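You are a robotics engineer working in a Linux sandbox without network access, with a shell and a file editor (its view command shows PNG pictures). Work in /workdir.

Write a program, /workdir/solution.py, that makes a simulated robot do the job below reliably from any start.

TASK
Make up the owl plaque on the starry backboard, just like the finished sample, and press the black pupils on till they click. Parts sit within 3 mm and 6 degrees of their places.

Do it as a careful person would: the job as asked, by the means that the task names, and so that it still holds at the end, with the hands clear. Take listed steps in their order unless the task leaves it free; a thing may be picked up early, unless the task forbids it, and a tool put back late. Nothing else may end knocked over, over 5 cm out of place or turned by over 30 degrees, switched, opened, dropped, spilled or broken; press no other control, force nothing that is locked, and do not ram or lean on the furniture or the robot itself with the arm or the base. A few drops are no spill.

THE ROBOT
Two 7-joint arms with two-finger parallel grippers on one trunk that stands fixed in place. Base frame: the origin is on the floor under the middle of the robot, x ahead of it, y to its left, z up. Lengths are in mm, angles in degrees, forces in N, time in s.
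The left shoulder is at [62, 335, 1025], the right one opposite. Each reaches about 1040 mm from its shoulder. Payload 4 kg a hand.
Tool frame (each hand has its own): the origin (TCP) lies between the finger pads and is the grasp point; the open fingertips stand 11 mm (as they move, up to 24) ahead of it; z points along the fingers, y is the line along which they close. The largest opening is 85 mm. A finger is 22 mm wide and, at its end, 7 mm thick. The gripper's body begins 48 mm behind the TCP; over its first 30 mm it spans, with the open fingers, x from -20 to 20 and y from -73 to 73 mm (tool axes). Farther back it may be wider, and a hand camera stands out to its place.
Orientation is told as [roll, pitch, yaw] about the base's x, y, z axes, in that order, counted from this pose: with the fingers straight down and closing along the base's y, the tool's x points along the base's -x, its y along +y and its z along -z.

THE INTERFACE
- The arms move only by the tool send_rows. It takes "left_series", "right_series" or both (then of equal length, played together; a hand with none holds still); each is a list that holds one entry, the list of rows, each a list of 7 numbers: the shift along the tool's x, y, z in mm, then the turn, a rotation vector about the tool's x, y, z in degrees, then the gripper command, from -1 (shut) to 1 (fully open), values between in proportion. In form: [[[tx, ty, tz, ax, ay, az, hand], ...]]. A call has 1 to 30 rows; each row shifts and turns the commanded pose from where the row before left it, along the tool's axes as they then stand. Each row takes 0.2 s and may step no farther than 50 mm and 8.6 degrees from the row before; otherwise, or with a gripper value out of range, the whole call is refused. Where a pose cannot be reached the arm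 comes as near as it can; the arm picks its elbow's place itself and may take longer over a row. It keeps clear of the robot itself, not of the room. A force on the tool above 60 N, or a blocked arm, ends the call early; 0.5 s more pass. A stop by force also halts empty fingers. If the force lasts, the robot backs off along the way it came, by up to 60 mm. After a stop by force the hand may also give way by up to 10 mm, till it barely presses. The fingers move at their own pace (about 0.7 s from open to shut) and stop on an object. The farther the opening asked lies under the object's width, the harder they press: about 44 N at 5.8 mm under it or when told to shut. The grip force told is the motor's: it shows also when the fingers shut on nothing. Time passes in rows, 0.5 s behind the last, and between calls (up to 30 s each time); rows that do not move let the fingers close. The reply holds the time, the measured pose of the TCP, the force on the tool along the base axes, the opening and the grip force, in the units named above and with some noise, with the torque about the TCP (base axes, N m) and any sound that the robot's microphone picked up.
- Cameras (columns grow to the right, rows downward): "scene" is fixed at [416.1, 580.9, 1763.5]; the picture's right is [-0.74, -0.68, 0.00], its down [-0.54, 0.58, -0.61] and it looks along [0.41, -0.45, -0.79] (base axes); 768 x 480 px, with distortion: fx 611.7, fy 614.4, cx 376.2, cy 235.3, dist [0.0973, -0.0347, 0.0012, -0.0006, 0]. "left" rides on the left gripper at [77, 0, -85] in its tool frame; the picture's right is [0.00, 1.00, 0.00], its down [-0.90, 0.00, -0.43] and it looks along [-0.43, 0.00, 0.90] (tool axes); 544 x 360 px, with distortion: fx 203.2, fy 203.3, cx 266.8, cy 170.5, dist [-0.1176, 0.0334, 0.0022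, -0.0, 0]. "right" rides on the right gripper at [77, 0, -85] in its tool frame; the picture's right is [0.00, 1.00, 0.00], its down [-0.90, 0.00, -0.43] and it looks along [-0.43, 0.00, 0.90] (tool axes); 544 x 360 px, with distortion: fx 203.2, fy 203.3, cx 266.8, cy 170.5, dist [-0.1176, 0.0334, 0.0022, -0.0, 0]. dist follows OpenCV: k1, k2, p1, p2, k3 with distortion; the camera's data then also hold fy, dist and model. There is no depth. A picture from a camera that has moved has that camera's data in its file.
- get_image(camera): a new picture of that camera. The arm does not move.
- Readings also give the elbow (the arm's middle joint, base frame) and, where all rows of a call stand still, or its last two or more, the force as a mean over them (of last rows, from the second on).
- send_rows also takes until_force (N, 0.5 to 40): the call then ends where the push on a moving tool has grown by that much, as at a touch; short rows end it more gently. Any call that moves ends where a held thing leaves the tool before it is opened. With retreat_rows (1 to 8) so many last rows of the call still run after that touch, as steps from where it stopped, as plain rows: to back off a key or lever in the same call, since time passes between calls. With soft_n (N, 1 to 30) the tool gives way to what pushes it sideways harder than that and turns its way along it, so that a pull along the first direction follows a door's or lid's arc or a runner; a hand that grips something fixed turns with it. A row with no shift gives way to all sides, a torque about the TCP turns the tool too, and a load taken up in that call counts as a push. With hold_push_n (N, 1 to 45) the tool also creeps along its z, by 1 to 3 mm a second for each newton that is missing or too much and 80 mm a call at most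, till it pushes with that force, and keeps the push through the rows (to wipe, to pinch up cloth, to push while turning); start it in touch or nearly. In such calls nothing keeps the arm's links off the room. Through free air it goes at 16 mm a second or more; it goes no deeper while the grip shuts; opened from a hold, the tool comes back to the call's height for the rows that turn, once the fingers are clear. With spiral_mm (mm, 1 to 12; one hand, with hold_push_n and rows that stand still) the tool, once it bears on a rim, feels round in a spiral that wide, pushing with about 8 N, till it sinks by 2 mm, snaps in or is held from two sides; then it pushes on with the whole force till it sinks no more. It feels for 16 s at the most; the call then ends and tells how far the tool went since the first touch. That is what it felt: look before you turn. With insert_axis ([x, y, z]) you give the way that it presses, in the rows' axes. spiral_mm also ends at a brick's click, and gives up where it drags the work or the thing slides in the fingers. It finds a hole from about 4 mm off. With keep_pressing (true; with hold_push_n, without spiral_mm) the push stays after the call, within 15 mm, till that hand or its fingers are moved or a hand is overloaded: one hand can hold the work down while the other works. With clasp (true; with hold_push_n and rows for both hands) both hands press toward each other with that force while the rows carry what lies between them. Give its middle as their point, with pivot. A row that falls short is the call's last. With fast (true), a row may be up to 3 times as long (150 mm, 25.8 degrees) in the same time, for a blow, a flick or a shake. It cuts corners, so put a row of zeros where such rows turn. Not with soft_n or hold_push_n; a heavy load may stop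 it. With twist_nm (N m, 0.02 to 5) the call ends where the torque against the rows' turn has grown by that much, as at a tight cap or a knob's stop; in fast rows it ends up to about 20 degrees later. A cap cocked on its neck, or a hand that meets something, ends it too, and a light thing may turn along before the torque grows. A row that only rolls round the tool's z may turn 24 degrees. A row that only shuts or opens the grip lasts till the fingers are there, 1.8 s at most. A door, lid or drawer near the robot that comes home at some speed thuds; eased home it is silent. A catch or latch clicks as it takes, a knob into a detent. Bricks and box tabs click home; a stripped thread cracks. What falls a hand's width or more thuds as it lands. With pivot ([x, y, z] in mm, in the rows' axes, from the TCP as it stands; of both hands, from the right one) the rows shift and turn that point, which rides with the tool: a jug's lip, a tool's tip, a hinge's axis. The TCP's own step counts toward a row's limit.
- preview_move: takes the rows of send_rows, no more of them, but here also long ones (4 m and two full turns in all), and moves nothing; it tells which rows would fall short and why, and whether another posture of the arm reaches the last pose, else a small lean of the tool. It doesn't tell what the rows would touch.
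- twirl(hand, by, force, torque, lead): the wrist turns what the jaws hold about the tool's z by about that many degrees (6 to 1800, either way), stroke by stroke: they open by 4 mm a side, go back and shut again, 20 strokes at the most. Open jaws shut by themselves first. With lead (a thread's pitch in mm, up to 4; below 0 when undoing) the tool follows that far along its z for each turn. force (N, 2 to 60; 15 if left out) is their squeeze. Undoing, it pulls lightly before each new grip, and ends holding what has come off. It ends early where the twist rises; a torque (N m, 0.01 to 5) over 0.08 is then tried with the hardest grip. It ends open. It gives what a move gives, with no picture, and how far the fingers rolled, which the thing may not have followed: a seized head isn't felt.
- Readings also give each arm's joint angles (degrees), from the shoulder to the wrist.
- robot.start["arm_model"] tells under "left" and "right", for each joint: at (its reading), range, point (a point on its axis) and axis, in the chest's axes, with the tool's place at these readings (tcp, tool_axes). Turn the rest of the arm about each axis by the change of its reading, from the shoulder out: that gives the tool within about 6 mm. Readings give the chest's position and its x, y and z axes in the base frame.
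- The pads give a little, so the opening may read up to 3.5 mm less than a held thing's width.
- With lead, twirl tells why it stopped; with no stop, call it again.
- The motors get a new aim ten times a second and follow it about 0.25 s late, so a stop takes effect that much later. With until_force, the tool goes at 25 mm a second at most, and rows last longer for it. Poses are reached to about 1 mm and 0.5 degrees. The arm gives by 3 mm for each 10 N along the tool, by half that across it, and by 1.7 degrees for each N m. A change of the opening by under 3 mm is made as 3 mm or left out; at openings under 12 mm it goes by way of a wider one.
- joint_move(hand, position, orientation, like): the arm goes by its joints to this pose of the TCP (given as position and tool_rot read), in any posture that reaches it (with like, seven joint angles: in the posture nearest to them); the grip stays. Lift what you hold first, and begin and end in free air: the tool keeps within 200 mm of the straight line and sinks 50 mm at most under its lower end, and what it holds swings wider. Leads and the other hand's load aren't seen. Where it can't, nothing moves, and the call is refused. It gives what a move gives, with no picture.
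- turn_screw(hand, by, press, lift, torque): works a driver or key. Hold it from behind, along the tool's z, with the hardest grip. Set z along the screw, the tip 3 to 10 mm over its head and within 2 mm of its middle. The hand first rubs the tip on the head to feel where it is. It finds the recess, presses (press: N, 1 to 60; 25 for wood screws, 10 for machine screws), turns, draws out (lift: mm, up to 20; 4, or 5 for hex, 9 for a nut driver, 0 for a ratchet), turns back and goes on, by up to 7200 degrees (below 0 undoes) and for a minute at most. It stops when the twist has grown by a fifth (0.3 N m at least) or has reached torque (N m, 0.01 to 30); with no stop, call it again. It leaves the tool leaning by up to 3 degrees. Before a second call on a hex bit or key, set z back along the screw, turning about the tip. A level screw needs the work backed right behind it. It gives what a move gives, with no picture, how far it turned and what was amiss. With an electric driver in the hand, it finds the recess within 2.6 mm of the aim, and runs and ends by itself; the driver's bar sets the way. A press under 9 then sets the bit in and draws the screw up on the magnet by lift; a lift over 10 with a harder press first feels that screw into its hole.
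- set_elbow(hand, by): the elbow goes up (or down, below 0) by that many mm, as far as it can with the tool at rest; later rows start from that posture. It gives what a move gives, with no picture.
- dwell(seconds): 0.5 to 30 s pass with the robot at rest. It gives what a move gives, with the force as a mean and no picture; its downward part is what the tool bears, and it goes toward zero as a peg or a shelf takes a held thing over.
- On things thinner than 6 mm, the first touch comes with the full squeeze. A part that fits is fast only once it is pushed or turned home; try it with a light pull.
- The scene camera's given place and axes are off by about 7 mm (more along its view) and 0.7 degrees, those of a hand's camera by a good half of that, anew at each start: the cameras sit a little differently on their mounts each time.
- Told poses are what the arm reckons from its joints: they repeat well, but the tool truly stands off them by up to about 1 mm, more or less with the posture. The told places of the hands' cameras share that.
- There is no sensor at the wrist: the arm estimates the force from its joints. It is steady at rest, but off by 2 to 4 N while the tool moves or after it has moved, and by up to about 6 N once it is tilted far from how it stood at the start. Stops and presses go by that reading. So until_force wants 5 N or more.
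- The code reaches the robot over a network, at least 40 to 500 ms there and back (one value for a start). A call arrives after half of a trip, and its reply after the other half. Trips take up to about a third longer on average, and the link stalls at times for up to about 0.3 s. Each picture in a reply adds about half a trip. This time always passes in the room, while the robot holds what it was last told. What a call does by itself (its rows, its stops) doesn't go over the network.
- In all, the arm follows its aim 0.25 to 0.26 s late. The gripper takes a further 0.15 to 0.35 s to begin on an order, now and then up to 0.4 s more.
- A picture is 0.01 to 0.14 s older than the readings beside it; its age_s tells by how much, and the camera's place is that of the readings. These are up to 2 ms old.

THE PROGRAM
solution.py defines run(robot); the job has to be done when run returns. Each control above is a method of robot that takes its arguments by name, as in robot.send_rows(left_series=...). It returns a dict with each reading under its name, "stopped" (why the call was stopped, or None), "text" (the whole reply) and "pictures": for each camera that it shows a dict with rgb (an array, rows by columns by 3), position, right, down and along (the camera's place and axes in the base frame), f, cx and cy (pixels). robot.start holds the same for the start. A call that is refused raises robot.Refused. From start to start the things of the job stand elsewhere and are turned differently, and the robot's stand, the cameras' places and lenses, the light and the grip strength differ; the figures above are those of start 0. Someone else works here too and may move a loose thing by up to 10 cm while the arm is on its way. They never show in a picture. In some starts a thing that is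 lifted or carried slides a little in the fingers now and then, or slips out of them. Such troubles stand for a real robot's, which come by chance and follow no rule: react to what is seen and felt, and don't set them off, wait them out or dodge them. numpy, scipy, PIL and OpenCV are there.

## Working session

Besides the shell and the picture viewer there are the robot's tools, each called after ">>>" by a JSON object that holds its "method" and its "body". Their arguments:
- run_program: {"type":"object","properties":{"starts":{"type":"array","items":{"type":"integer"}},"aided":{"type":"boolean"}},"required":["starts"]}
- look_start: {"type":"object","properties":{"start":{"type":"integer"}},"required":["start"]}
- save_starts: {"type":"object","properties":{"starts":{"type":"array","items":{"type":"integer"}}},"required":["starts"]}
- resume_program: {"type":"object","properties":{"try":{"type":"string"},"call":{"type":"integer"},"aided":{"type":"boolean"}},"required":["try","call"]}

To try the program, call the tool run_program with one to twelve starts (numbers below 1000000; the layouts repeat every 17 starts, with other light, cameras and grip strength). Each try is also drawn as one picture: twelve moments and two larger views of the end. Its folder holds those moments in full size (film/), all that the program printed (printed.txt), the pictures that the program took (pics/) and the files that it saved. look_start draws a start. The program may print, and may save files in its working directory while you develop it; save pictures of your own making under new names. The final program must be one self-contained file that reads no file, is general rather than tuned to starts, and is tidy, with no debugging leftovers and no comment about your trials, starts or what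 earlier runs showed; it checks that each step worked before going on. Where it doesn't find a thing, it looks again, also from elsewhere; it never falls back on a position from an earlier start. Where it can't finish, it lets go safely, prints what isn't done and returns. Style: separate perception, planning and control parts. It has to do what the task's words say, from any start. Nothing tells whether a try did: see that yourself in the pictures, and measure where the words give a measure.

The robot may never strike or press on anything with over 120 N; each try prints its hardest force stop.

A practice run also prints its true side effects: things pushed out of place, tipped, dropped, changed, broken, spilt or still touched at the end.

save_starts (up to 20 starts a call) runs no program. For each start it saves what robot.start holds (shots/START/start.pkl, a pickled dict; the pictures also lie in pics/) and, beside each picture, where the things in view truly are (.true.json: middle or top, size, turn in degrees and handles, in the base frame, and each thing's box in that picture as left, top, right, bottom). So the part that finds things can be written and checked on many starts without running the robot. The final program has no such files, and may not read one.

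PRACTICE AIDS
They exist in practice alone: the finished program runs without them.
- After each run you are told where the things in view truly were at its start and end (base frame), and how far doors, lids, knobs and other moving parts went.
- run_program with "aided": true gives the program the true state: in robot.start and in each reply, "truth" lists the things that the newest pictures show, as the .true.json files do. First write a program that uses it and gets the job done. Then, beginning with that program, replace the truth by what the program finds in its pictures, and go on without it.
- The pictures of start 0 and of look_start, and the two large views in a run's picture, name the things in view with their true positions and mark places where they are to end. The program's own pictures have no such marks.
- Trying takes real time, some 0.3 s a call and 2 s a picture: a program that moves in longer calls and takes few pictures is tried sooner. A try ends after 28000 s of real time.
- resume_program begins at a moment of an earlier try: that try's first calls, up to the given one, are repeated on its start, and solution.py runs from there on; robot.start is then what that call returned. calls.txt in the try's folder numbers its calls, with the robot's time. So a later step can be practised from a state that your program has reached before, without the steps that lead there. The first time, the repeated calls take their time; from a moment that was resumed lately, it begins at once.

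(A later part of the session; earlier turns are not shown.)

```bash
cd /workdir; cat src/a_models.py
```

```text
"""Makes up the owl plaque: sets every part on its pegs and presses the pupils home.

Lengths are in mm, angles in degrees, forces in N. A pose is a 4 x 4 matrix.
The file has five sections: models, perception, planning, control and the job.
"""
from collections import Counter
from copy import copy
from dataclasses import dataclass, field, replace
from functools import cached_property, lru_cache, partial
from itertools import product

import cv2
import numpy as np
from numpy.linalg import inv, norm
from scipy.optimize import least_squares
from scipy.spatial.transform import Rotation

# ======================================================================================
# Models: poses, the hand, the parts and the plaque
# ======================================================================================


def frame(x=0.0, y=0.0, z=0.0, yaw=0.0):
    """A level pose."""
    c, s = np.cos(np.radians(yaw)), np.sin(np.radians(yaw))
    return np.array([[c, -s, 0, x], [s, c, 0, y], [0, 0, 1, z], [0, 0, 0, 1.0]])


def twist(step):
    """The pose given by a shift and a rotation vector."""
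    pose = np.eye(4)
    pose[:3, :3] = cv2.Rodrigues(np.radians(np.asarray(step[3:6], float)))[0]
    pose[:3, 3] = step[:3]
    return pose


def untwist(pose):
    """The shift and rotation vector of a pose."""
    return np.r_[pose[:3, 3], Rotation.from_matrix(pose[:3, :3]).as_rotvec(degrees=True)]


def apply(pose, points):
    return np.asarray(points, float) @ pose[:3, :3].T + pose[:3, 3]


def raised(pose, height):
    return frame(z=height) @ pose


def yaw_of(pose):
    return np.degrees(np.arctan2(pose[1, 0], pose[0, 0]))


def lean_of(pose):
    """The angle between a pose's z axis and the vertical."""
    return np.degrees(np.arccos(np.clip(pose[2, 2], -1, 1)))


def levelled(pose, z):
    return frame(pose[0, 3], pose[1, 3], z, yaw_of(pose))


def wrap(angle, period=360.0):
    return (angle + period / 2) % period - period / 2


def gap(a, b):
    """The level distance between two poses."""
    return norm(a[:2, 3] - b[:2, 3])


def at_height(points, z):
    return np.c_[points, np.full(len(points), float(z))]


def by_first(entry):
    return entry[0]


def tool_pose(position, heading, tilt=0.0):
    """The fingers down, the camera's side toward heading, and leaning that way by tilt."""
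    return frame(*position, heading) @ twist([0, 0, 0, 0, -tilt, 0]) @ np.diag([1.0, -1, -1, 1])


def heading_and_tilt(tool):
    return wrap(np.degrees(np.arctan2(tool[1, 1], tool[0, 1])) + 90), np.degrees(np.arcsin(tool[2, 0]))


# ---- The hand, in its tool frame ----

FULL_OPENING = 85.0
PAD_HALF_WIDTH = 11.0
PAD_THICKNESS = 7.5


def fingertip(opening):
    """How far the fingertips stand ahead of the TCP: the fingers swing on 57.5 mm links."""
    return np.sqrt(57.49 ** 2 - (37 - (FULL_OPENING - opening) / 2) ** 2) - 33


def box(xs, ys, zs):
    return np.array(list(product(xs, ys, zs)), float)


def hand_solids(opening):
    """The corners of convex solids that make up the hand: two pads, two linkages, the palm."""
    half, tip = opening / 2, fingertip(opening)
    pad = np.vstack([box((-PAD_HALF_WIDTH, PAD_HALF_WIDTH), (half, half + PAD_THICKNESS), (tip - 38, tip)),
                     box((-7, 7), (half + 13,), (tip - 38, tip - 18))])
    linkage = np.vstack([box((-17, 17), (half + 2, half + 13), (tip - 42,)),
                         box((-13, 13), (half + 29,), (tip - 47,)),
                         box((-19, 19), (6, 58 + half / 3), (-80,))])
    mirror = [1, -1, 1]
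    return [pad, pad * mirror, linkage, linkage * mirror, box((-22, 22), (-42, 42), (-100, -50))]


# ---- The parts; each frame lies in the underside, midway between the holes ----

THICKNESS = 9.0
HOLE_RADIUS = 3.4


def oval(x, y, rx, ry=None, count=72):
    turn = np.linspace(0, 2 * np.pi, count, endpoint=False)
    return np.c_[x + rx * np.cos(turn), y + (ry or rx) * np.sin(turn)]


def hull(*point_sets):
    return cv2.convexHull(np.vstack(point_sets).astype(np.float32))[:, 0].astype(float)


def slab(x0, x1, y0, y1, radius=0.05):
    return hull(*[oval(x, y, radius) for x in (x0 + radius, x1 - radius) for y in (y0 + radius, y1 - radius)])


def mirrored(*pieces):
    return [*pieces, *[hull(piece * [-1, 1]) for piece in pieces]]


def rim(polygon, spacing):
    """Evenly spaced points and outward normals round a convex polygon, without its sharp corners."""
    closed = np.vstack([polygon, polygon[:1]])
    run = np.r_[0, np.cumsum(norm(np.diff(closed, axis=0), axis=1))]
    count = max(8, round(run[-1] / spacing))
    stations = (np.arange(count) + 0.5) * run[-1] / count

    def point(shift):
        return np.stack([np.interp((stations + shift) % run[-1], run, closed[:, i]) for i in (0, 1)], 1)

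    chord = point(0.8) - point(-0.8)
    smooth = norm(chord, axis=1) > 1.55
    normals = np.c_[chord[:, 1], -chord[:, 0]] / norm(chord, axis=1)[:, None]
    return point(0)[smooth], normals[smooth]


def depth_in(polygon, points):
    """How far points lie inside a convex polygon; negative outside."""
    contour = polygon.astype(np.float32)
    return np.array([cv2.pointPolygonTest(contour, (float(x), float(y)), True) for x, y in points])


@dataclass
class Grip:
    """Where the fingers may close on a part: the middle, the line's angle and the width."""
    x: float
    y: float
    angle: float
    width: float
    cost: float = 0.0
    height: float = 0.0


@dataclass(eq=False)
class Kind:
    """A flat part: convex pieces, holes through it, pegs (outline, top) standing on it, and the directions
    of the flanks it can stand on. A part that is not flat has the points of its body."""
    name: str
    colour: str
    pieces: list
    holes: list = field(default_factory=list)
    grips: list = field(default_factory=list)
    period: float = 360.0
    pegs: list = field(default_factory=list)
    flanks: tuple = ()
    body: np.ndarray = None

    @property
    def height(self):
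        return self.solids[0][:, 2].max()

    @cached_property
    def radius(self):
        return norm(np.vstack(self.pieces), axis=1).max()

    @cached_property
    def plugged(self):
        """The part as it looks on its pegs, which hide the holes."""
        return replace(self, holes=[])

    @cached_property
    def solids(self):
        """The corners of the convex solids that make up the part, without its pegs."""
        if self.body is not None:
            return [self.body]
        return [np.vstack([at_height(piece, 0), at_height(piece, THICKNESS)]) for piece in self.pieces]

    @cached_property
    def skin(self):
        """Points all over the part's flanks."""
        if self.body is not None:
            return self.body
        outline = np.vstack([np.vstack([piece[::1 + len(piece) // 80], rim(piece, 1)[0]]) for piece in self.pieces])
        return np.vstack([at_height(outline, z) for z in np.linspace(0, THICKNESS, 7)])

    @cached_property
    def postures(self):
        """Each way to rest on the table, upright first: the part's pose, and the shape that it then has."""
        tips = [(90, flank) for flank in self.flanks] + [(180, 0)] * (self.body is not None)
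        found = [(np.eye(4), self)]
        for roll, flank in tips:
            pose = twist([0, 0, 0, 0, roll, 0]) @ frame(yaw=-flank)
            points = apply(pose, self.skin)
            pose[:3, 3] = -np.r_[points[:, :2].mean(axis=0), points[:, 2].min()]
            outline = hull(apply(pose, self.skin)[:, :2])
            found.append((pose, Kind(self.name, self.colour, [outline], period=360 if roll == 90 else 0)))
        return found

    @cached_property
    def edges(self):
        """Points on the top face's edges, normals out of the wood, and which of them rim a hole."""
        found = []
        for piece in self.pieces:
            points, normals = rim(piece, np.clip(self.radius / 20, 1.2, 4))
            free = np.ones(len(points), bool)
            for other in self.pieces:
                if other is not piece:
                    free &= depth_in(other, points + 0.3 * normals) < -0.8
            found.append(np.c_[points, normals, np.zeros(len(points))][free])
        for hole in self.holes:
            points, normals = rim(hole, 1.2)
            found.append(np.c_[points, -normals, np.ones(len(points))])
        found = np.vstack(found)
        return at_height(found[:, :2], THICKNESS), at_height(found[:, 2:4], 0), found[:, 4] > 0

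    @cached_property
    def footprint(self):
        """A grid of points that covers the underside."""
        line = np.arange(-self.radius, self.radius, np.clip(self.radius / 10, 1.5, 6))
        grid = np.array(list(product(line, line)))
        inside = np.max([depth_in(piece, grid) for piece in self.pieces], axis=0) > 0
        return at_height(grid[inside], 0)


def bores(*centres):
    return [oval(x, y, HOLE_RADIUS) for x, y in centres]


def dowels(height, *centres):
    return [(oval(x, y, 3.0, count=12), THICKNESS + height) for x, y in centres]


def round_grips(width):
    return [Grip(0, 0, angle, width) for angle in range(0, 180, 15)]


def turned_body(profile):
    """Points on a round body, from the (radius, height) of rings on it."""
    return np.vstack([at_height(oval(0, 0, radius), z) for radius, z in profile])


BOARD = Kind("backboard", "blue", [slab(-75, 75, -100.25, 99.75, 14)], pegs=[
    *dowels(24.5, (-22, 47), (22, 47)),
    *dowels(20, (0, -20.3), (0, -38.3), (-17, -81.5), (17, -81.5)),
    *dowels(11, (-45.05, -13.45), (45.05, -13.45), (-48.45, -37.25), (48.45, -37.25))])
BRANCH = Kind("branch", "green", [slab(-66, 66, -9, 9, 8.99)], bores((-17, 0), (17, 0)),
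              [Grip(0, 0, 90, 18)], period=180, flanks=(90,))
BODY = Kind("body", "brown", [oval(0, 0, 29, 39)], bores((0, -9), (0, 9)),
            [Grip(0, 0, 0, 58), Grip(0, 0, 90, 78, cost=4)], period=180)
HEAD = Kind("head", "brown",
            [slab(-48, 48, -34, 23, 24), *mirrored(hull([(44.4, 11.5), (19.7, 23), (25, 10)], oval(44.1, 35.5, 1.5)))],
            bores((-22, 0), (22, 0)),
            [Grip(0, -5.5, 90, 57), Grip(0, -22, 0, 5, cost=5, height=THICKNESS),
             Grip(0, -22, 90, 5, cost=5, height=THICKNESS)],
            pegs=[(slab(-2.5, 2.5, -24.5, -19.5), 20.0)])
WING = Kind("wing", "teal", [hull(oval(0, 6, 13, 26), oval(0, -35.7, 2.1))], bores((0, -12), (0, 12)),
            [Grip(0, 6, 0, 26)])
FEET = Kind("feet", "brown",
            [slab(-10, 10, -5.3, 5.3),
             *mirrored(slab(5.5, 28.5, -6, 6), *[oval(x, y, 4.5) for x in (10, 17, 24) for y in (-6, 6)])],
            bores((-17, 0), (17, 0)),
            [Grip(0, 0, 0, 57), Grip(0, 0, 90, 21, cost=1)], period=180, flanks=(90,))
HEART = Kind("heart", "pink", mirrored(hull(oval(9.6, 10.6, 13), oval(0, -21.6, 2))), bores((0, -9), (0, 9)),
             [Grip(3.3, 6.1, 35.7, 41.6), Grip(-3.3, 6.1, -35.7, 41.6), Grip(0, 10.6, 0, 45.2, cost=1)],
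             flanks=(-35.7, 90))
BEAK = Kind("beak", "brown", [hull(*[oval(x, y, 1) for x, y in ((0, 10.4), (-8.2, 0.9), (8.2, 0.9), (0, -14.2))])],
            [slab(-2.9, 2.9, -2.9, 2.9)],
            [Grip(1.9, -2.5, 28.5, 16.4), Grip(-1.9, -2.5, -28.5, 16.4), Grip(0, 0.9, 0, 18.4, cost=2)],
            flanks=(-28.5, 49.2))
EYE = Kind("eye disc", "white", [oval(0, 0, 19)], bores((0, 0)), round_grips(38), period=0, flanks=(0,))
PUPIL = Kind("pupil", "black", [oval(0, 0, 8.8)], [], round_grips(18), period=0, flanks=(0,), body=turned_body(
    [*((8.8, z) for z in np.linspace(0, 9, 7)), (6.5, 10.8), (3.5, 11.7), (0.5, 12)]))

STARS = at_height([
    (28.39, 82.31), (-17.54, 75.1), (52.26, 73.19), (32.42, 70.97), (48.44, 60.82), (-57.44, 56.15),
    (15.54, 55.65), (58.15, 54.03), (-57.33, 48.17), (51.32, 41.17), (27.24, 37.98), (-51.68, 37.14),
    (-27.97, 33.93), (24.76, 24.03), (-61.76, 23.77), (48.31, 19.38), (8.57, 18.18), (-56.13, 12.03),
    (-15.05, -3.28), (-39.59, -8.67), (34.88, -12.58), (54.2, -15.96), (-9.6, -16.25), (64.23, -23.01),
    (-40.51, -24.29), (-29.8, -27.66), (45.57, -29.3), (-64.93, -38.49), (64.35, -38.64), (-27.87, -44.88),
    (-44.14, -45.81), (-9.83, -47.94), (-3.94, -50.62), (39.68, -53.65), (25.3, -59.28), (-0.88, -64.65),
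    (-39.54, -66.4), (32.93, -84.33), (-68.81, -87.58)], THICKNESS)


@dataclass(eq=False)
class Place:
    """Where a part belongs on the backboard, how far the pegs rise above it, and what must be there first."""
    name: str
    kind: Kind
    pose: np.ndarray
    peg_length: float
    needs: tuple = ()


PLACES = [
    Place("left wing", WING, frame(-46.75, -25.35, 9, -8.1), 11),
    Place("right wing", WING, frame(46.75, -25.35, 9, 8.1), 11),
    Place("branch", BRANCH, frame(0, -81.5, 9), 20),
    Place("head", HEAD, frame(0, 47, 9), 24.5),
    Place("body", BODY, frame(0, -29.3, 9), 20, ("left wing", "right wing")),
    Place("feet", FEET, frame(0, -81.5, 18), 11, ("branch",)),
    Place("heart", HEART, frame(0, -29.3, 18), 11, ("body",)),
    Place("beak", BEAK, frame(0, 24.95, 18), 11, ("head", "body")),
    Place("left eye disc", EYE, frame(-22, 47, 18), 15.5, ("head", "beak")),
    Place("right eye disc", EYE, frame(22, 47, 18), 15.5, ("head", "beak")),
    Place("left pupil", PUPIL, frame(-22, 47, 27), 6.5, ("left eye disc",)),
    Place("right pupil", PUPIL, frame(22, 47, 27), 6.5, ("right eye disc",)),
]
KINDS = sorted(dict.fromkeys(place.kind for place in PLACES), key=lambda kind: -kind.radius)
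```

```bash
cd /workdir; sed -n 1,420p src/b_perception.py
```

```text
# ======================================================================================
# Perception: colour masks, finding and fitting parts, the backboard, calibration
# ======================================================================================

ON_TABLE = (20, 20, 0.5, 0.1, 0.1, 20)
ANYHOW = (20, 20, 8, 12, 12, 20)
STEEP = 50.0
CLOTH_COLOUR = np.float32([205, 177, 81])
SHADING = {"black": (0.1, 2.5), "white": (0.6, 1.6)}


def disc(radius):
    return cv2.getStructuringElement(cv2.MORPH_ELLIPSE, (2 * radius + 1, 2 * radius + 1))


def hsv(image):
    return cv2.split(cv2.cvtColor(image / 255, cv2.COLOR_RGB2HSV))


def yellowish(image):
    hue, saturation, value = hsv(image)
    return (hue > 34) & (hue < 66) & (saturation > 0.35) & (value > 0.3)


def camera_pose(picture):
    """The camera's pose as the robot tells it."""
    u, _, vt = np.linalg.svd(np.array([picture[axis] for axis in ("right", "down", "along")], float).T)
    pose = np.eye(4)
    pose[:3, :3], pose[:3, 3] = u @ vt, picture["position"]
    return pose


class View:
    """A hand camera's picture, with the tool's pose and opening and the camera's mount on the tool."""

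    def __init__(self, picture, tool, mount, opening):
        self.rgb = picture["rgb"]
        self.focal = np.array([picture["f"], picture["fy"]], float)
        self.centre = np.array([picture["cx"], picture["cy"]], float)
        self.dist = np.array(picture["dist"], float)
        self.tool, self.mount, self.opening = tool, mount, opening

    @property
    def camera(self):
        return self.tool @ self.mount

    def project(self, points):
        """The pixels of points. Those far out of the picture keep only their direction."""
        local = apply(inv(self.camera), points)
        flat = local[..., :2] / np.maximum(local[..., 2:], 1.0)
        beyond = np.maximum(norm(flat, axis=-1, keepdims=True) / 2, 1)
        x, y = np.moveaxis(flat / beyond, -1, 0)
        r2 = x * x + y * y
        k1, k2, p1, p2, k3 = self.dist
        radial = 1 + r2 * (k1 + r2 * (k2 + r2 * k3))
        bent = np.stack([x * radial + 2 * p1 * x * y + p2 * (r2 + 2 * x * x),
                         y * radial + 2 * p2 * x * y + p1 * (r2 + 2 * y * y)], -1)
        return bent * np.minimum(beyond, 10) * self.focal + self.centre

    def on_plane(self, pixels, z):
        """Where the rays through pixels meet a level plane."""
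        bent = (np.reshape(pixels, (-1, 1, 2)) - self.centre) / self.focal
        flat = cv2.undistortPointsIter(bent, np.eye(3), self.dist, None, None, (3, 30, 1e-9))[:, 0]
        rays = at_height(flat, 1) @ self.camera[:3, :3].T
        origin = self.camera[:3, 3]
        return origin + rays * ((z - origin[2]) / np.minimum(rays[:, 2], -1e-3))[:, None]

    def sample(self, image, pixels):
        """Interpolated values at a list or a grid of pixels; zero outside the picture."""
        grid = np.float32(pixels if pixels.ndim == 3 else pixels[None])
        values = cv2.remap(image, grid, None, cv2.INTER_LINEAR)
        return values if pixels.ndim == 3 else values[0]

    def shadow_of(self, solids, pose, margin=0):
        """The pixels that convex solids cover."""
        mask = np.zeros(self.rgb.shape[:2], np.uint8)
        for solid in solids:
            outline = hull(self.project(apply(pose, solid)))
            cv2.fillConvexPoly(mask, np.int32(np.round(outline * 8)), 1, shift=3)
        return cv2.dilate(mask, np.ones((2 * margin + 1, 2 * margin + 1), np.uint8)).astype(np.float32)

    @cached_property
    def unhidden(self):
        """1 where the hand does not hide the scene."""
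        solids = hand_solids(self.opening)
        return (1 - self.shadow_of(solids[:2], self.tool, 1)) * (1 - self.shadow_of(solids[2:], self.tool, 4))

    @cached_property
    def blurred(self):
        return cv2.GaussianBlur(self.rgb.astype(np.float32), (0, 0), 0.6)

    @cached_property
    def burnt(self):
        """How surely red, the first channel to do so, has burnt out."""
        return np.clip((self.blurred[..., 0] - 240) / 12, 0, 1)

    @cached_property
    def smooth(self):
        """The blurred picture, balanced so that the cloth has its usual colour.

        Glare pales the cloth, so blue is only half corrected. Burnt-out red is made up from the rest.
        """
        cloth = self.blurred[yellowish(self.blurred) & (self.blurred.max(axis=2) < 248)]
        gains = CLOTH_COLOUR / (np.median(cloth, axis=0) if len(cloth) > 500 else CLOTH_COLOUR)
        gains[2] = np.sqrt(gains[1] * gains[2])
        red, green, blue = cv2.split(self.blurred * gains)
        return np.dstack([red + self.burnt * np.maximum(1.3 * green - 0.3 * blue - red, 0), green, blue])

    @cached_property
    def masks(self):
        """A mask for each colour; they may overlap. Glare shifts hues, so the cloth's own parts it from brown."""
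        hue, saturation, value = hsv(self.smooth)
        yellow = yellowish(self.smooth)
        border = (np.median(np.r_[hue[yellow], 47]) + 25) / 2 + 5 * self.burnt
        palest = 0.55 * np.median(np.r_[saturation[yellow], 0.6])

        def hued(low, high, least):
            return ((hue - low) % 360 < high - low) & (saturation > least) & (value > 0.17)

        dark = (value < 0.6) & (saturation * value < 0.19)
        pale = (value > 0.45) & (saturation < 0.24)
        bleached = pale & (self.burnt > 0.5) & (self.blurred[..., 1] < 238)
        masks = {"cloth": hued(border, 67, palest), "brown": hued(12, border, 0.24),
                 "green": hued(70, 140, 0.22), "teal": hued(145, 200, 0.2), "blue": hued(200, 255, 0.2),
                 "pink": hued(-50, 16, 0.09) & (value > 0.38) | bleached, "white": pale,
                 "black": dark, "grey": dark & (saturation < 0.3)}
        for colour in ("teal", "black", "grey"):
            masks[colour] = cv2.morphologyEx(np.uint8(masks[colour]), cv2.MORPH_CLOSE, np.ones((5, 5), np.uint8))
        masks["grey"] = cv2.morphologyEx(masks["grey"], cv2.MORPH_OPEN, disc(2))
        return {colour: np.float32(mask) * self.unhidden for colour, mask in masks.items()}

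    def behind(self, things):
        """This view, with all that some (kind, pose) cover counted as hidden."""
        view = copy(self)
        for kind, pose in things:
            view.unhidden = view.unhidden * (1 - self.shadow_of(kind.solids, pose, 2))
        return view

    def unexplained(self, things):
        """This view, with the own colour of some (kind, pose), and the shade on them, wiped from the masks."""
        view = copy(self)
        view.masks = dict(self.masks)
        tints = self.smooth / (norm(self.smooth, axis=2, keepdims=True) + 1)
        for kind, pose in things:
            covered = self.shadow_of(kind.solids, pose, 3)
            own = covered * self.masks[kind.colour] > 0
            if own.any() and kind.colour == "brown":
                own &= norm(tints - np.median(tints[own], axis=0), axis=2) < 0.11
            view.masks[kind.colour] = view.masks[kind.colour] * ~own
            view.masks["black"] = view.masks["black"] * np.maximum(1 - covered, self.masks["grey"])
        return view

    def share_seen(self, kind, pose):
        """The share of a part's top face that the picture would show."""
        return self.sample(self.unhidden, self.project(apply(raised(pose, THICKNESS), kind.footprint))).mean()

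    def share_of(self, colour, kind, pose):
        """The share of a part's top face, as far as the picture would show it, that has a colour."""
        pixels = self.project(apply(raised(pose, THICKNESS), kind.footprint))
        return self.sample(self.masks[colour], pixels).sum() / max(self.sample(self.unhidden, pixels).sum(), 1)

    @cached_property
    def stars(self):
        """The middles of small bright dots on blue, to a fraction of a pixel."""
        grey = self.rgb.mean(axis=2)
        glow = np.float32(grey - cv2.medianBlur(np.uint8(grey), 11))
        soft = cv2.GaussianBlur(glow, (0, 0), 0.8)
        peaks = (soft == cv2.dilate(soft, np.ones((5, 5)))) & (soft > 12)
        peaks[:5] = peaks[-5:] = peaks[:, :5] = peaks[:, -5:] = False
        dy, dx = np.mgrid[-5:6, -5:6]
        core = np.hypot(dx, dy) < 4
        ring = ~core & (np.hypot(dx, dy) < 5.6)
        found = []
        for v, u in zip(*np.nonzero(peaks)):
            window = np.s_[v - 5:v + 6, u - 5:u + 6]
            red, _, blue = self.smooth[v, u]
            if self.masks["blue"][window][ring].mean() < 0.95 or blue < 0.8 * red:
                continue
            if np.abs(glow[window][ring]).max() < 0.35 * glow[v, u]:
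                weight = np.clip(glow[window] - 0.15 * glow[v, u], 0, None) * core
                found.append([u + (weight * dx).sum() / weight.sum(), v + (weight * dy).sum() / weight.sum()])
        return np.reshape(found, (-1, 2))


@dataclass
class Sighting:
    """A part's pose as read from pictures, with a score from 0 to 1 for how well it explains them."""
    pose: np.ndarray
    score: float


def by_score(sighting):
    return sighting.score


def match_outline(view, kind, spot, reach, z):
    """Slides and turns a part's outline over the rectified colour mask; gives the best few turns."""
    cell = np.clip(kind.radius / 22, 0.8, 3.0)
    camera = view.camera[:3, 3]
    flank = (camera[:2] - spot) * THICKNESS / (camera[2] - z)
    ring_cells = int(np.ceil(5 / cell))
    half = int((kind.radius + norm(flank)) / cell) + ring_cells + 2
    span = half + int(reach / cell)
    line = np.arange(-span, span + 1) * cell
    grid = np.broadcast_arrays(spot[0] + line[None], spot[1] + line[:, None], z + THICKNESS)
    pixels = view.project(np.stack(grid, -1))
    colour = view.sample(view.masks[kind.colour], pixels)
    around = 0.5 * (view.sample(view.masks["cloth"] - view.unhidden, pixels) - colour) if z == 0 else -colour
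    found = []
    for yaw in np.arange(0, kind.period or 1, np.clip(400 / kind.radius, 4, 12)):
        top, whole = np.zeros((2, 2 * half + 1, 2 * half + 1), np.uint8)
        for piece in kind.pieces:
            outline = piece @ frame(yaw=yaw)[:2, :2].T
            cv2.fillConvexPoly(top, np.int32((outline * 0.96 / cell + half) * 16), 1, shift=4)
            cv2.fillConvexPoly(whole, np.int32((hull(outline, outline + flank) / cell + half) * 16), 1, shift=4)
        ring = cv2.dilate(whole, disc(ring_cells)) - whole
        scores = (cv2.matchTemplate(colour, np.float32(top / top.sum()), cv2.TM_CCORR)
                  + cv2.matchTemplate(around, np.float32(ring / ring.sum()), cv2.TM_CCORR))
        _, score, _, corner = cv2.minMaxLoc(scores)
        found.append(Sighting(frame(*(spot + (np.array(corner) + half - span) * cell), z, yaw), score))
    scores = np.array([sighting.score for sighting in found])
    peaks = (scores >= np.roll(scores, 1)) & (scores >= np.roll(scores, -1)) & (scores > scores.max() - 0.12)
    return [found[i] for i in np.argsort(-scores) if peaks[i]][:4]


def blob_matches(view, kind, z, near=None):
    """For each blob of a part's colour, or each near a pose, rough sightings of the part lying level at height z."""
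    count, _, stats, middles = cv2.connectedComponentsWithStats(np.uint8(view.masks[kind.colour]))
    area = cv2.contourArea(np.float32(hull(*kind.pieces)))
    for label in range(1, count):
        spot, right, below = view.on_plane(middles[label] + np.array([[0, 0], [1, 0], [0, 1]]), z + THICKNESS)
        pixel_area = abs(np.cross(right - spot, below - spot)[2])
        blob_area = stats[label, cv2.CC_STAT_AREA] * pixel_area
        if pixel_area < 9 and 0.35 * area < blob_area < 20 * area and (near is None or gap(frame(*spot), near) < 180):
            reach = 0.4 * kind.radius + 3 + np.sqrt(max(blob_area - 1.8 * area, 0))
            yield [rough for rough in match_outline(view, kind, spot[:2], reach, z) if rough.score > 0.45]


def detect(view, kind):
    """Sightings of a kind of part lying flat on the cloth, the best first."""
    found = []
    for matches in filter(None, blob_matches(view, kind, 0)):
        fits = [fit([view], kind, rough.pose, reaches=(4, 2.5, 1.5)) for rough in matches]
        tries = [Sighting(fine.pose, rough.score * fine.score) for rough, fine in zip(matches, fits)]
        found.append(max(tries, key=by_score))
    return sorted(found, key=by_score, reverse=True)


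def locate(views, kind, near, relief):
    """Sightings, from views of several sides, of a part in any posture, on or against the things of a relief.

    The likeliest comes first. Where outlines are much alike, lying at rest and a pupil's hole speak for one.
    """
    ranked = []
    for (posture, shape), view, z in product(kind.postures, views, (1, 12, 24)):
        for rough in (rough for matches in blob_matches(view, shape, z, near) for rough in matches):
            alone = fit([view], kind, rough.pose @ posture, ANYHOW, rough.pose)
            free = fit(views, kind, alone.pose, ANYHOW, alone.pose @ inv(posture), (9, 7, 5, 4, 2.5, 1.5))
            base = free.pose @ inv(posture)
            base = levelled(base, np.percentile(relief.at(apply(base, shape.footprint)), 75))
            at_rest = fit(views, kind, base @ posture, axes=base)
            best = at_rest if at_rest.score > free.score - 0.08 else free
            merit = best.score - lean_of(best.pose @ inv(posture)) / 200
            if kind is PUPIL and lean_of(best.pose) > 135:
                merit += 0.15 if shows_hole(views, best.pose) else -1
            ranked.append((merit, best))
    return [sighting for merit, sighting in sorted(ranked, key=by_first, reverse=True) if merit > 0]


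def shows_hole(views, pose):
    """Whether the flat back of a pupil at this pose is darker in the middle, as its hole makes it."""
    def brightness(view, radius):
        ring = apply(pose, at_height(oval(0, 0, radius, count=16), 0))
        return view.sample(view.smooth, view.project(ring)).mean(axis=1) + 1

    return np.median([brightness(view, 1.2).mean() / np.percentile(brightness(view, 5.8), 25) for view in views]) < 0.85


def silhouette(view, kind, pose):
    """Points of a part that are evenly spread round its convex outline in a picture, and the outward normals there."""
    pixels = view.project(apply(pose, kind.skin))
    order = cv2.convexHull(np.float32(pixels), returnPoints=False)[:, 0]
    closed = np.r_[order, order[0]]
    chords = np.diff(pixels[closed], axis=0)
    run = np.r_[0, np.cumsum(norm(chords, axis=1))]
    stations = (np.arange(48) + 0.5) * run[-1] / 48
    points = np.stack([np.interp(stations, run, values) for values in kind.skin[closed].T], 1)
    chords = chords[np.searchsorted(run, stations) - 1]
    return points, np.c_[chords[:, 1], -chords[:, 0]] / norm(chords, axis=1)[:, None]


def expected_edges(view, kind, pose):
    """A part's edge points; in the picture, their outward normals and the width of the flank beyond
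    them; and how far each can be trusted. A rounded or steeply leaning part shows by its outline alone."""
    if kind.body is not None or lean_of(pose) > STEEP:
        points, across = silhouette(view, kind, pose)
        return points, across, np.zeros(len(points)), np.ones(len(points))
    points, normals, on_hole = kind.edges
    pixels = view.project(apply(pose, points))
    along = view.project(apply(pose, points + 0.1 * np.cross([0, 0, 1], normals))) - pixels
    across = np.c_[-along[:, 1], along[:, 0]] / norm(along, axis=1)[:, None]
    flank = ((view.project(apply(pose, points * [1, 1, 0])) - pixels) * across).sum(axis=1)
    trust = np.where(on_hole, 2.0, np.where((flank > 0.3) & (flank < 2.5), 0.15, 1.0))
    return points, across, np.where(on_hole, 0, flank), trust


def find_edges(view, kind, pose, pixels, normals, reach):
    """For each edge point: how far along its normal the face's colour ends (NaN if nowhere)."""
    face = view.project(apply(pose @ frame(z=THICKNESS), kind.footprint))
    face = face[view.sample(view.masks[kind.colour] * view.unhidden, face) > 0.9]
    if len(face) < 5:
        return np.full(len(pixels), np.nan)
    face_colour = np.median(view.sample(view.smooth, face), axis=0)
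    offsets = np.arange(-reach - 2.5, reach + 1.6, 0.5)
    profile = view.sample(view.smooth, pixels[:, None] + offsets[None, :, None] * normals[:, None])
    slope = norm(profile[:, 2:] - profile[:, :-2], axis=2)[:, 3:]
    before, here, after = slope[:, :-2], slope[:, 1:-1], slope[:, 2:]
    at = offsets[5:-2]
    inside = profile[:, 1:len(at) + 1]
    shading = SHADING.get(kind.colour, (0.6, 1.7) if lean_of(pose) > STEEP else (0.85, 1.15))
    shade = np.clip((inside @ face_colour) / (face_colour @ face_colour), *shading)
    likeness = np.exp(-(norm(inside - shade[..., None] * face_colour, axis=2) / 35) ** 2)
    merit = np.where((here >= before) & (here > after) & (here > 6), np.sqrt(np.minimum(here, 40)), 0)
    merit *= likeness * np.exp(-0.5 * (at / reach) ** 2)
    rows, best = np.arange(len(pixels)), merit.argmax(axis=1)
    before, here, after = before[rows, best], here[rows, best], after[rows, best]
    found = at[best] + 0.25 * (before - after) / np.minimum(before - 2 * here + after, -1e-6)
    return np.where(merit[rows, best] > 0.5, found, np.nan)


def match_stars(view, pose, tolerance):
    """The pattern's stars that have a dot in the picture, and those dots."""
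    if not len(view.stars):
        return STARS[:0], view.stars
    distances = norm(view.project(apply(pose, STARS))[:, None] - view.stars[None], axis=2)
    paired = distances.min(axis=0) < tolerance
    return STARS[distances.argmin(axis=0)[paired]], view.stars[paired]


def pixel_motion(view, poses, points):
    """Points' pixels at the first pose, and how they move toward each of the other poses."""
    pixels, *moved = (view.project(apply(pose, points)) for pose in poses)
    return pixels, np.stack(moved, -1) - pixels[..., None]


def edge_terms(view, kind, poses, reach):
    """For each edge point in view: its error in pixels (NaN if it is not found), its trust and its slopes."""
    points, normals, flank, trust = expected_edges(view, kind, poses[0])
    pixels, motion = pixel_motion(view, poses, points)
    offsets = find_edges(view, kind, poses[0], pixels, normals, reach)
    offsets = np.where((flank > 1.5) & (offsets > flank / 2), offsets - flank, offsets)
    seen = np.minimum(*(view.sample(view.unhidden, pixels + out * normals) for out in (-2, 1))) > 0.99
    return np.c_[offsets, trust, np.einsum("ij,ijk->ik", normals, motion)][seen]


def star_terms(view, poses, reach):
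    """For each coordinate of the stars in view: its error in pixels and its slopes."""
    stars, dots = match_stars(view, poses[0], reach + 0.5)
    pixels, motion = pixel_motion(view, poses, stars)
    return np.c_[(dots - pixels).ravel(), motion.reshape(-1, 6)]


def fit(views, kind, start, spread=ON_TABLE, axes=None, reaches=(6, 4, 2.5, 1.5)):
    """Refines a pose by the part's edges (and the backboard's stars), sought within ever fewer pixels.

    spread tells how far the pose may differ from start, along and about the given axes.
    A seventh unknown is how far blur shifts all edges outward.
    """
    axes = start if axes is None else axes
    stiffness = 1 / np.r_[spread, 0.25] ** 2
    state, score, nudge = np.zeros(7), 0.0, 0.01

    def posed(step):
        return axes @ twist(step) @ inv(axes) @ start

    for reach in reaches:
        poses = [posed(state), *(posed(state + nudge * unit) for unit in np.eye(7)[:6])]
        seen = np.vstack([edge_terms(view, kind, poses, reach) for view in views])
        edges = seen[np.isfinite(seen[:, 0])]
        if len(edges) < 8:
            return Sighting(posed(state), 0.0)
        errors, trust = edges[:, 0] - state[6], edges[:, 1]
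        jacobian = np.c_[edges[:, 2:] / nudge, np.ones(len(edges))]
        weights = trust * min(1, 30 * len(views) / trust.sum()) / 0.35 ** 2
        if kind is BOARD:
            stars = np.vstack([star_terms(view, poses, reach) for view in views])
            errors = np.r_[errors, stars[:, 0]]
            jacobian = np.vstack([jacobian, np.c_[stars[:, 1:] / nudge, np.zeros(len(stars))]])
            weights = np.r_[weights / 2, np.full(len(stars), 1 / 0.15 ** 2)]
        step = np.zeros(7)
        for scale in np.array([1, 0.5, 0.3, 0.25]) * reach:
            robust = weights / (1 + ((errors - jacobian @ step) / scale) ** 2)
            step = np.linalg.solve(jacobian.T @ (robust[:, None] * jacobian) + np.diag(stiffness),
                                   jacobian.T @ (robust * errors) - stiffness * state)
        state = state + step
        agrees = np.abs(errors - jacobian @ step)[:len(edges)] < 0.8
        score = trust[agrees].sum() / seen[:, 1].sum()
    return Sighting(posed(state), score)


def recognise_board(view):
    """The backboard's pose from its pattern of stars alone, or None."""
    if len(view.stars) < 6:
        return None
    dots = view.on_plane(view.stars, THICKNESS) @ [1, 1j, 0]
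    stars = STARS @ [1, 1j, 0]
    nearness = np.zeros((480, 480), np.float32)
    nearness[np.int32(np.round(2 * stars.imag + 240)), np.int32(np.round(2 * stars.real + 240))] = 1
    nearness = np.exp(-(cv2.distanceTransform(np.uint8(nearness == 0), cv2.DIST_L2, 5) / 3) ** 2)
    first, second = np.nonzero(~np.eye(len(stars), dtype=bool))
    best_votes, best = 0, None
    for i in range(min(len(dots), 20)):
        j = np.argsort(np.abs(dots - dots[i]))[2 * len(dots) // 3]
        turns = (stars[second] - stars[first]) / (dots[j] - dots[i])
        fitting = np.abs(np.abs(turns) - 1) < 0.12
        mapped = stars[first[fitting], None] + turns[fitting, None] * (dots - dots[i])
        rows, columns = (np.int32(np.clip(2 * part + 240.5, 0, 479)) for part in (mapped.imag, mapped.real))
        votes = nearness[rows, columns].sum(axis=1)
```

```bash
cd /workdir; sed -n 420,523p src/b_perception.py
```

```text
        votes = nearness[rows, columns].sum(axis=1)
        if len(votes) and votes.max() > best_votes:
            best_votes, best = votes.max(), mapped[votes.argmax()]
    if best_votes < max(5, 0.4 * len(dots)):
        return None
    distances = np.abs(best[:, None] - stars[None])
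    paired = distances.min(axis=1) < 2
    points, pixels = STARS[distances.argmin(axis=1)[paired]], view.stars[paired]
    turn, shift = np.polyfit(points @ [1, 1j, 0], dots[paired], 1)
    solved = least_squares(lambda p: (view.project(apply(frame(*p), points)) - pixels).ravel(),
                           [shift.real, shift.imag, 0, np.degrees(np.angle(turn))], loss="soft_l1")
    return frame(*solved.x)


def calibrate(views, boards):
    """A camera's true mount, the backboard's pose and the misfit in pixels, from views of the stars."""
    mount = views[0].mount
    pairs = [match_stars(view, board, 2.5) for view, board in zip(views, boards)]

    def errors(p):
        board = frame(p[6], p[7], 0, p[8])
        for view in views:
            view.mount = mount @ twist(p[:6])
        misses = [(view.project(apply(board, stars)) - dots).ravel() for view, (stars, dots) in zip(views, pairs)]
        return np.concatenate([*misses, p[:3] / 10, p[3:6] / 0.15])

    solved = least_squares(errors, [0] * 6 + [*boards[0][:2, 3], yaw_of(boards[0])], loss="soft_l1")
    misfit = np.sqrt(np.mean(errors(solved.x) ** 2))
    return views[0].mount, frame(*solved.x[6:8], 0, solved.x[8]), misfit


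class Raster:
    """Values on a grid over the table."""
    ORIGIN, EXTENT = np.array([250.0, -760.0]), np.array([840.0, 1520.0])

    def __init__(self, cell, values=None):
        self.cell = cell
        self.values = np.zeros(np.int32(self.EXTENT / cell)[::-1], np.float32) if values is None else np.float32(values)

    def centres(self):
        rows, columns = np.indices(self.values.shape)
        return self.ORIGIN + np.stack([columns, rows], -1) * self.cell

    def at(self, points):
        index = np.int32((points[..., :2] - self.ORIGIN) / self.cell + 0.5)
        index = np.clip(index, 0, np.array(self.values.shape[::-1]) - 1)
        return self.values[index[..., 1], index[..., 0]]

    def paint(self, outline, value):
        corners = np.int32((outline[:, :2] - self.ORIGIN) / self.cell * 16)
        cv2.fillConvexPoly(self.values, corners, float(value), shift=4)

    def spots_over(self, value):
        """A coarse grid of the points with more than a value."""
        return self.centres()[::3, ::3][self.values[::3, ::3] > value]

    def grown(self, margin):
        return Raster(self.cell, cv2.dilate(self.values, disc(round(margin / self.cell))))


def map_clutter(views, known):
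    """Maps where the cloth is bare, and how high the other things on it may stand at the most.

    Space is free where some view sees the cloth, or a known (kind, pose), through it. What is left
    counts as filled if it is in view and grows out of a covered patch of the table.
    """
    grid = Raster(8.0)
    centres = grid.centres()
    clear = [np.maximum.reduce([view.masks["cloth"], *[view.shadow_of(kind.solids, pose, 4) * view.unhidden
                                                       for kind, pose in known]]) for view in views]
    clear = [cv2.medianBlur(mask, 3) for mask in clear]

    def witnesses(masks, z):
        points = np.dstack([centres, np.full(centres.shape[:2], z)])
        return sum(view.sample(mask, view.project(points)) > 0.9 for view, mask in zip(views, masks))

    _, labels, stats, _ = cv2.connectedComponentsWithStats(np.uint8(witnesses(clear, 0) > 0), connectivity=4)
    bare = labels == 1 + np.argmax(stats[1:, cv2.CC_STAT_AREA])
    grid.paint(hull(centres[bare]), 1)
    filled = covered = (cv2.erode(grid.values, disc(3)) > 0) & ~bare
    overhang = cv2.dilate(np.uint8(covered), disc(2)) > 0
    heights = np.where(covered, 10.0, 0.0)
    for z in np.arange(10.0, 210, 10):
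        filled = (cv2.dilate(np.uint8(filled), disc(1)) > 0) & overhang & (witnesses(clear, z) == 0)
        heights[filled & (witnesses([view.unhidden for view in views], z) > 0)] = z + 10
    return Raster(grid.cell, bare), Raster(grid.cell, heights)


def agreed_sightings(views, kind):
    """Sightings of a kind, scored by how well all views of the same spot agree; the best first."""
    seen = [detect(view, kind) for view in views]
    scored = []
    for candidate in sorted((s for some in seen for s in some), key=by_score, reverse=True):
        if any(gap(candidate.pose, other.pose) < 20 for other in scored):
            continue
        votes = []
        for view, some in zip(views, seen):
            if view.share_seen(kind, candidate.pose) > 0.9:
                weight = norm(view.camera[:3, 3] - candidate.pose[:3, 3]) ** -6
                votes.append((max([s.score for s in some if gap(s.pose, candidate.pose) < 20], default=0), weight))
        if votes:
            scores, weights = np.transpose(votes)
            scored.append(Sighting(levelled(candidate.pose, 0), np.average(scores, weights=weights)))
    return sorted(scored, key=by_score, reverse=True)
```

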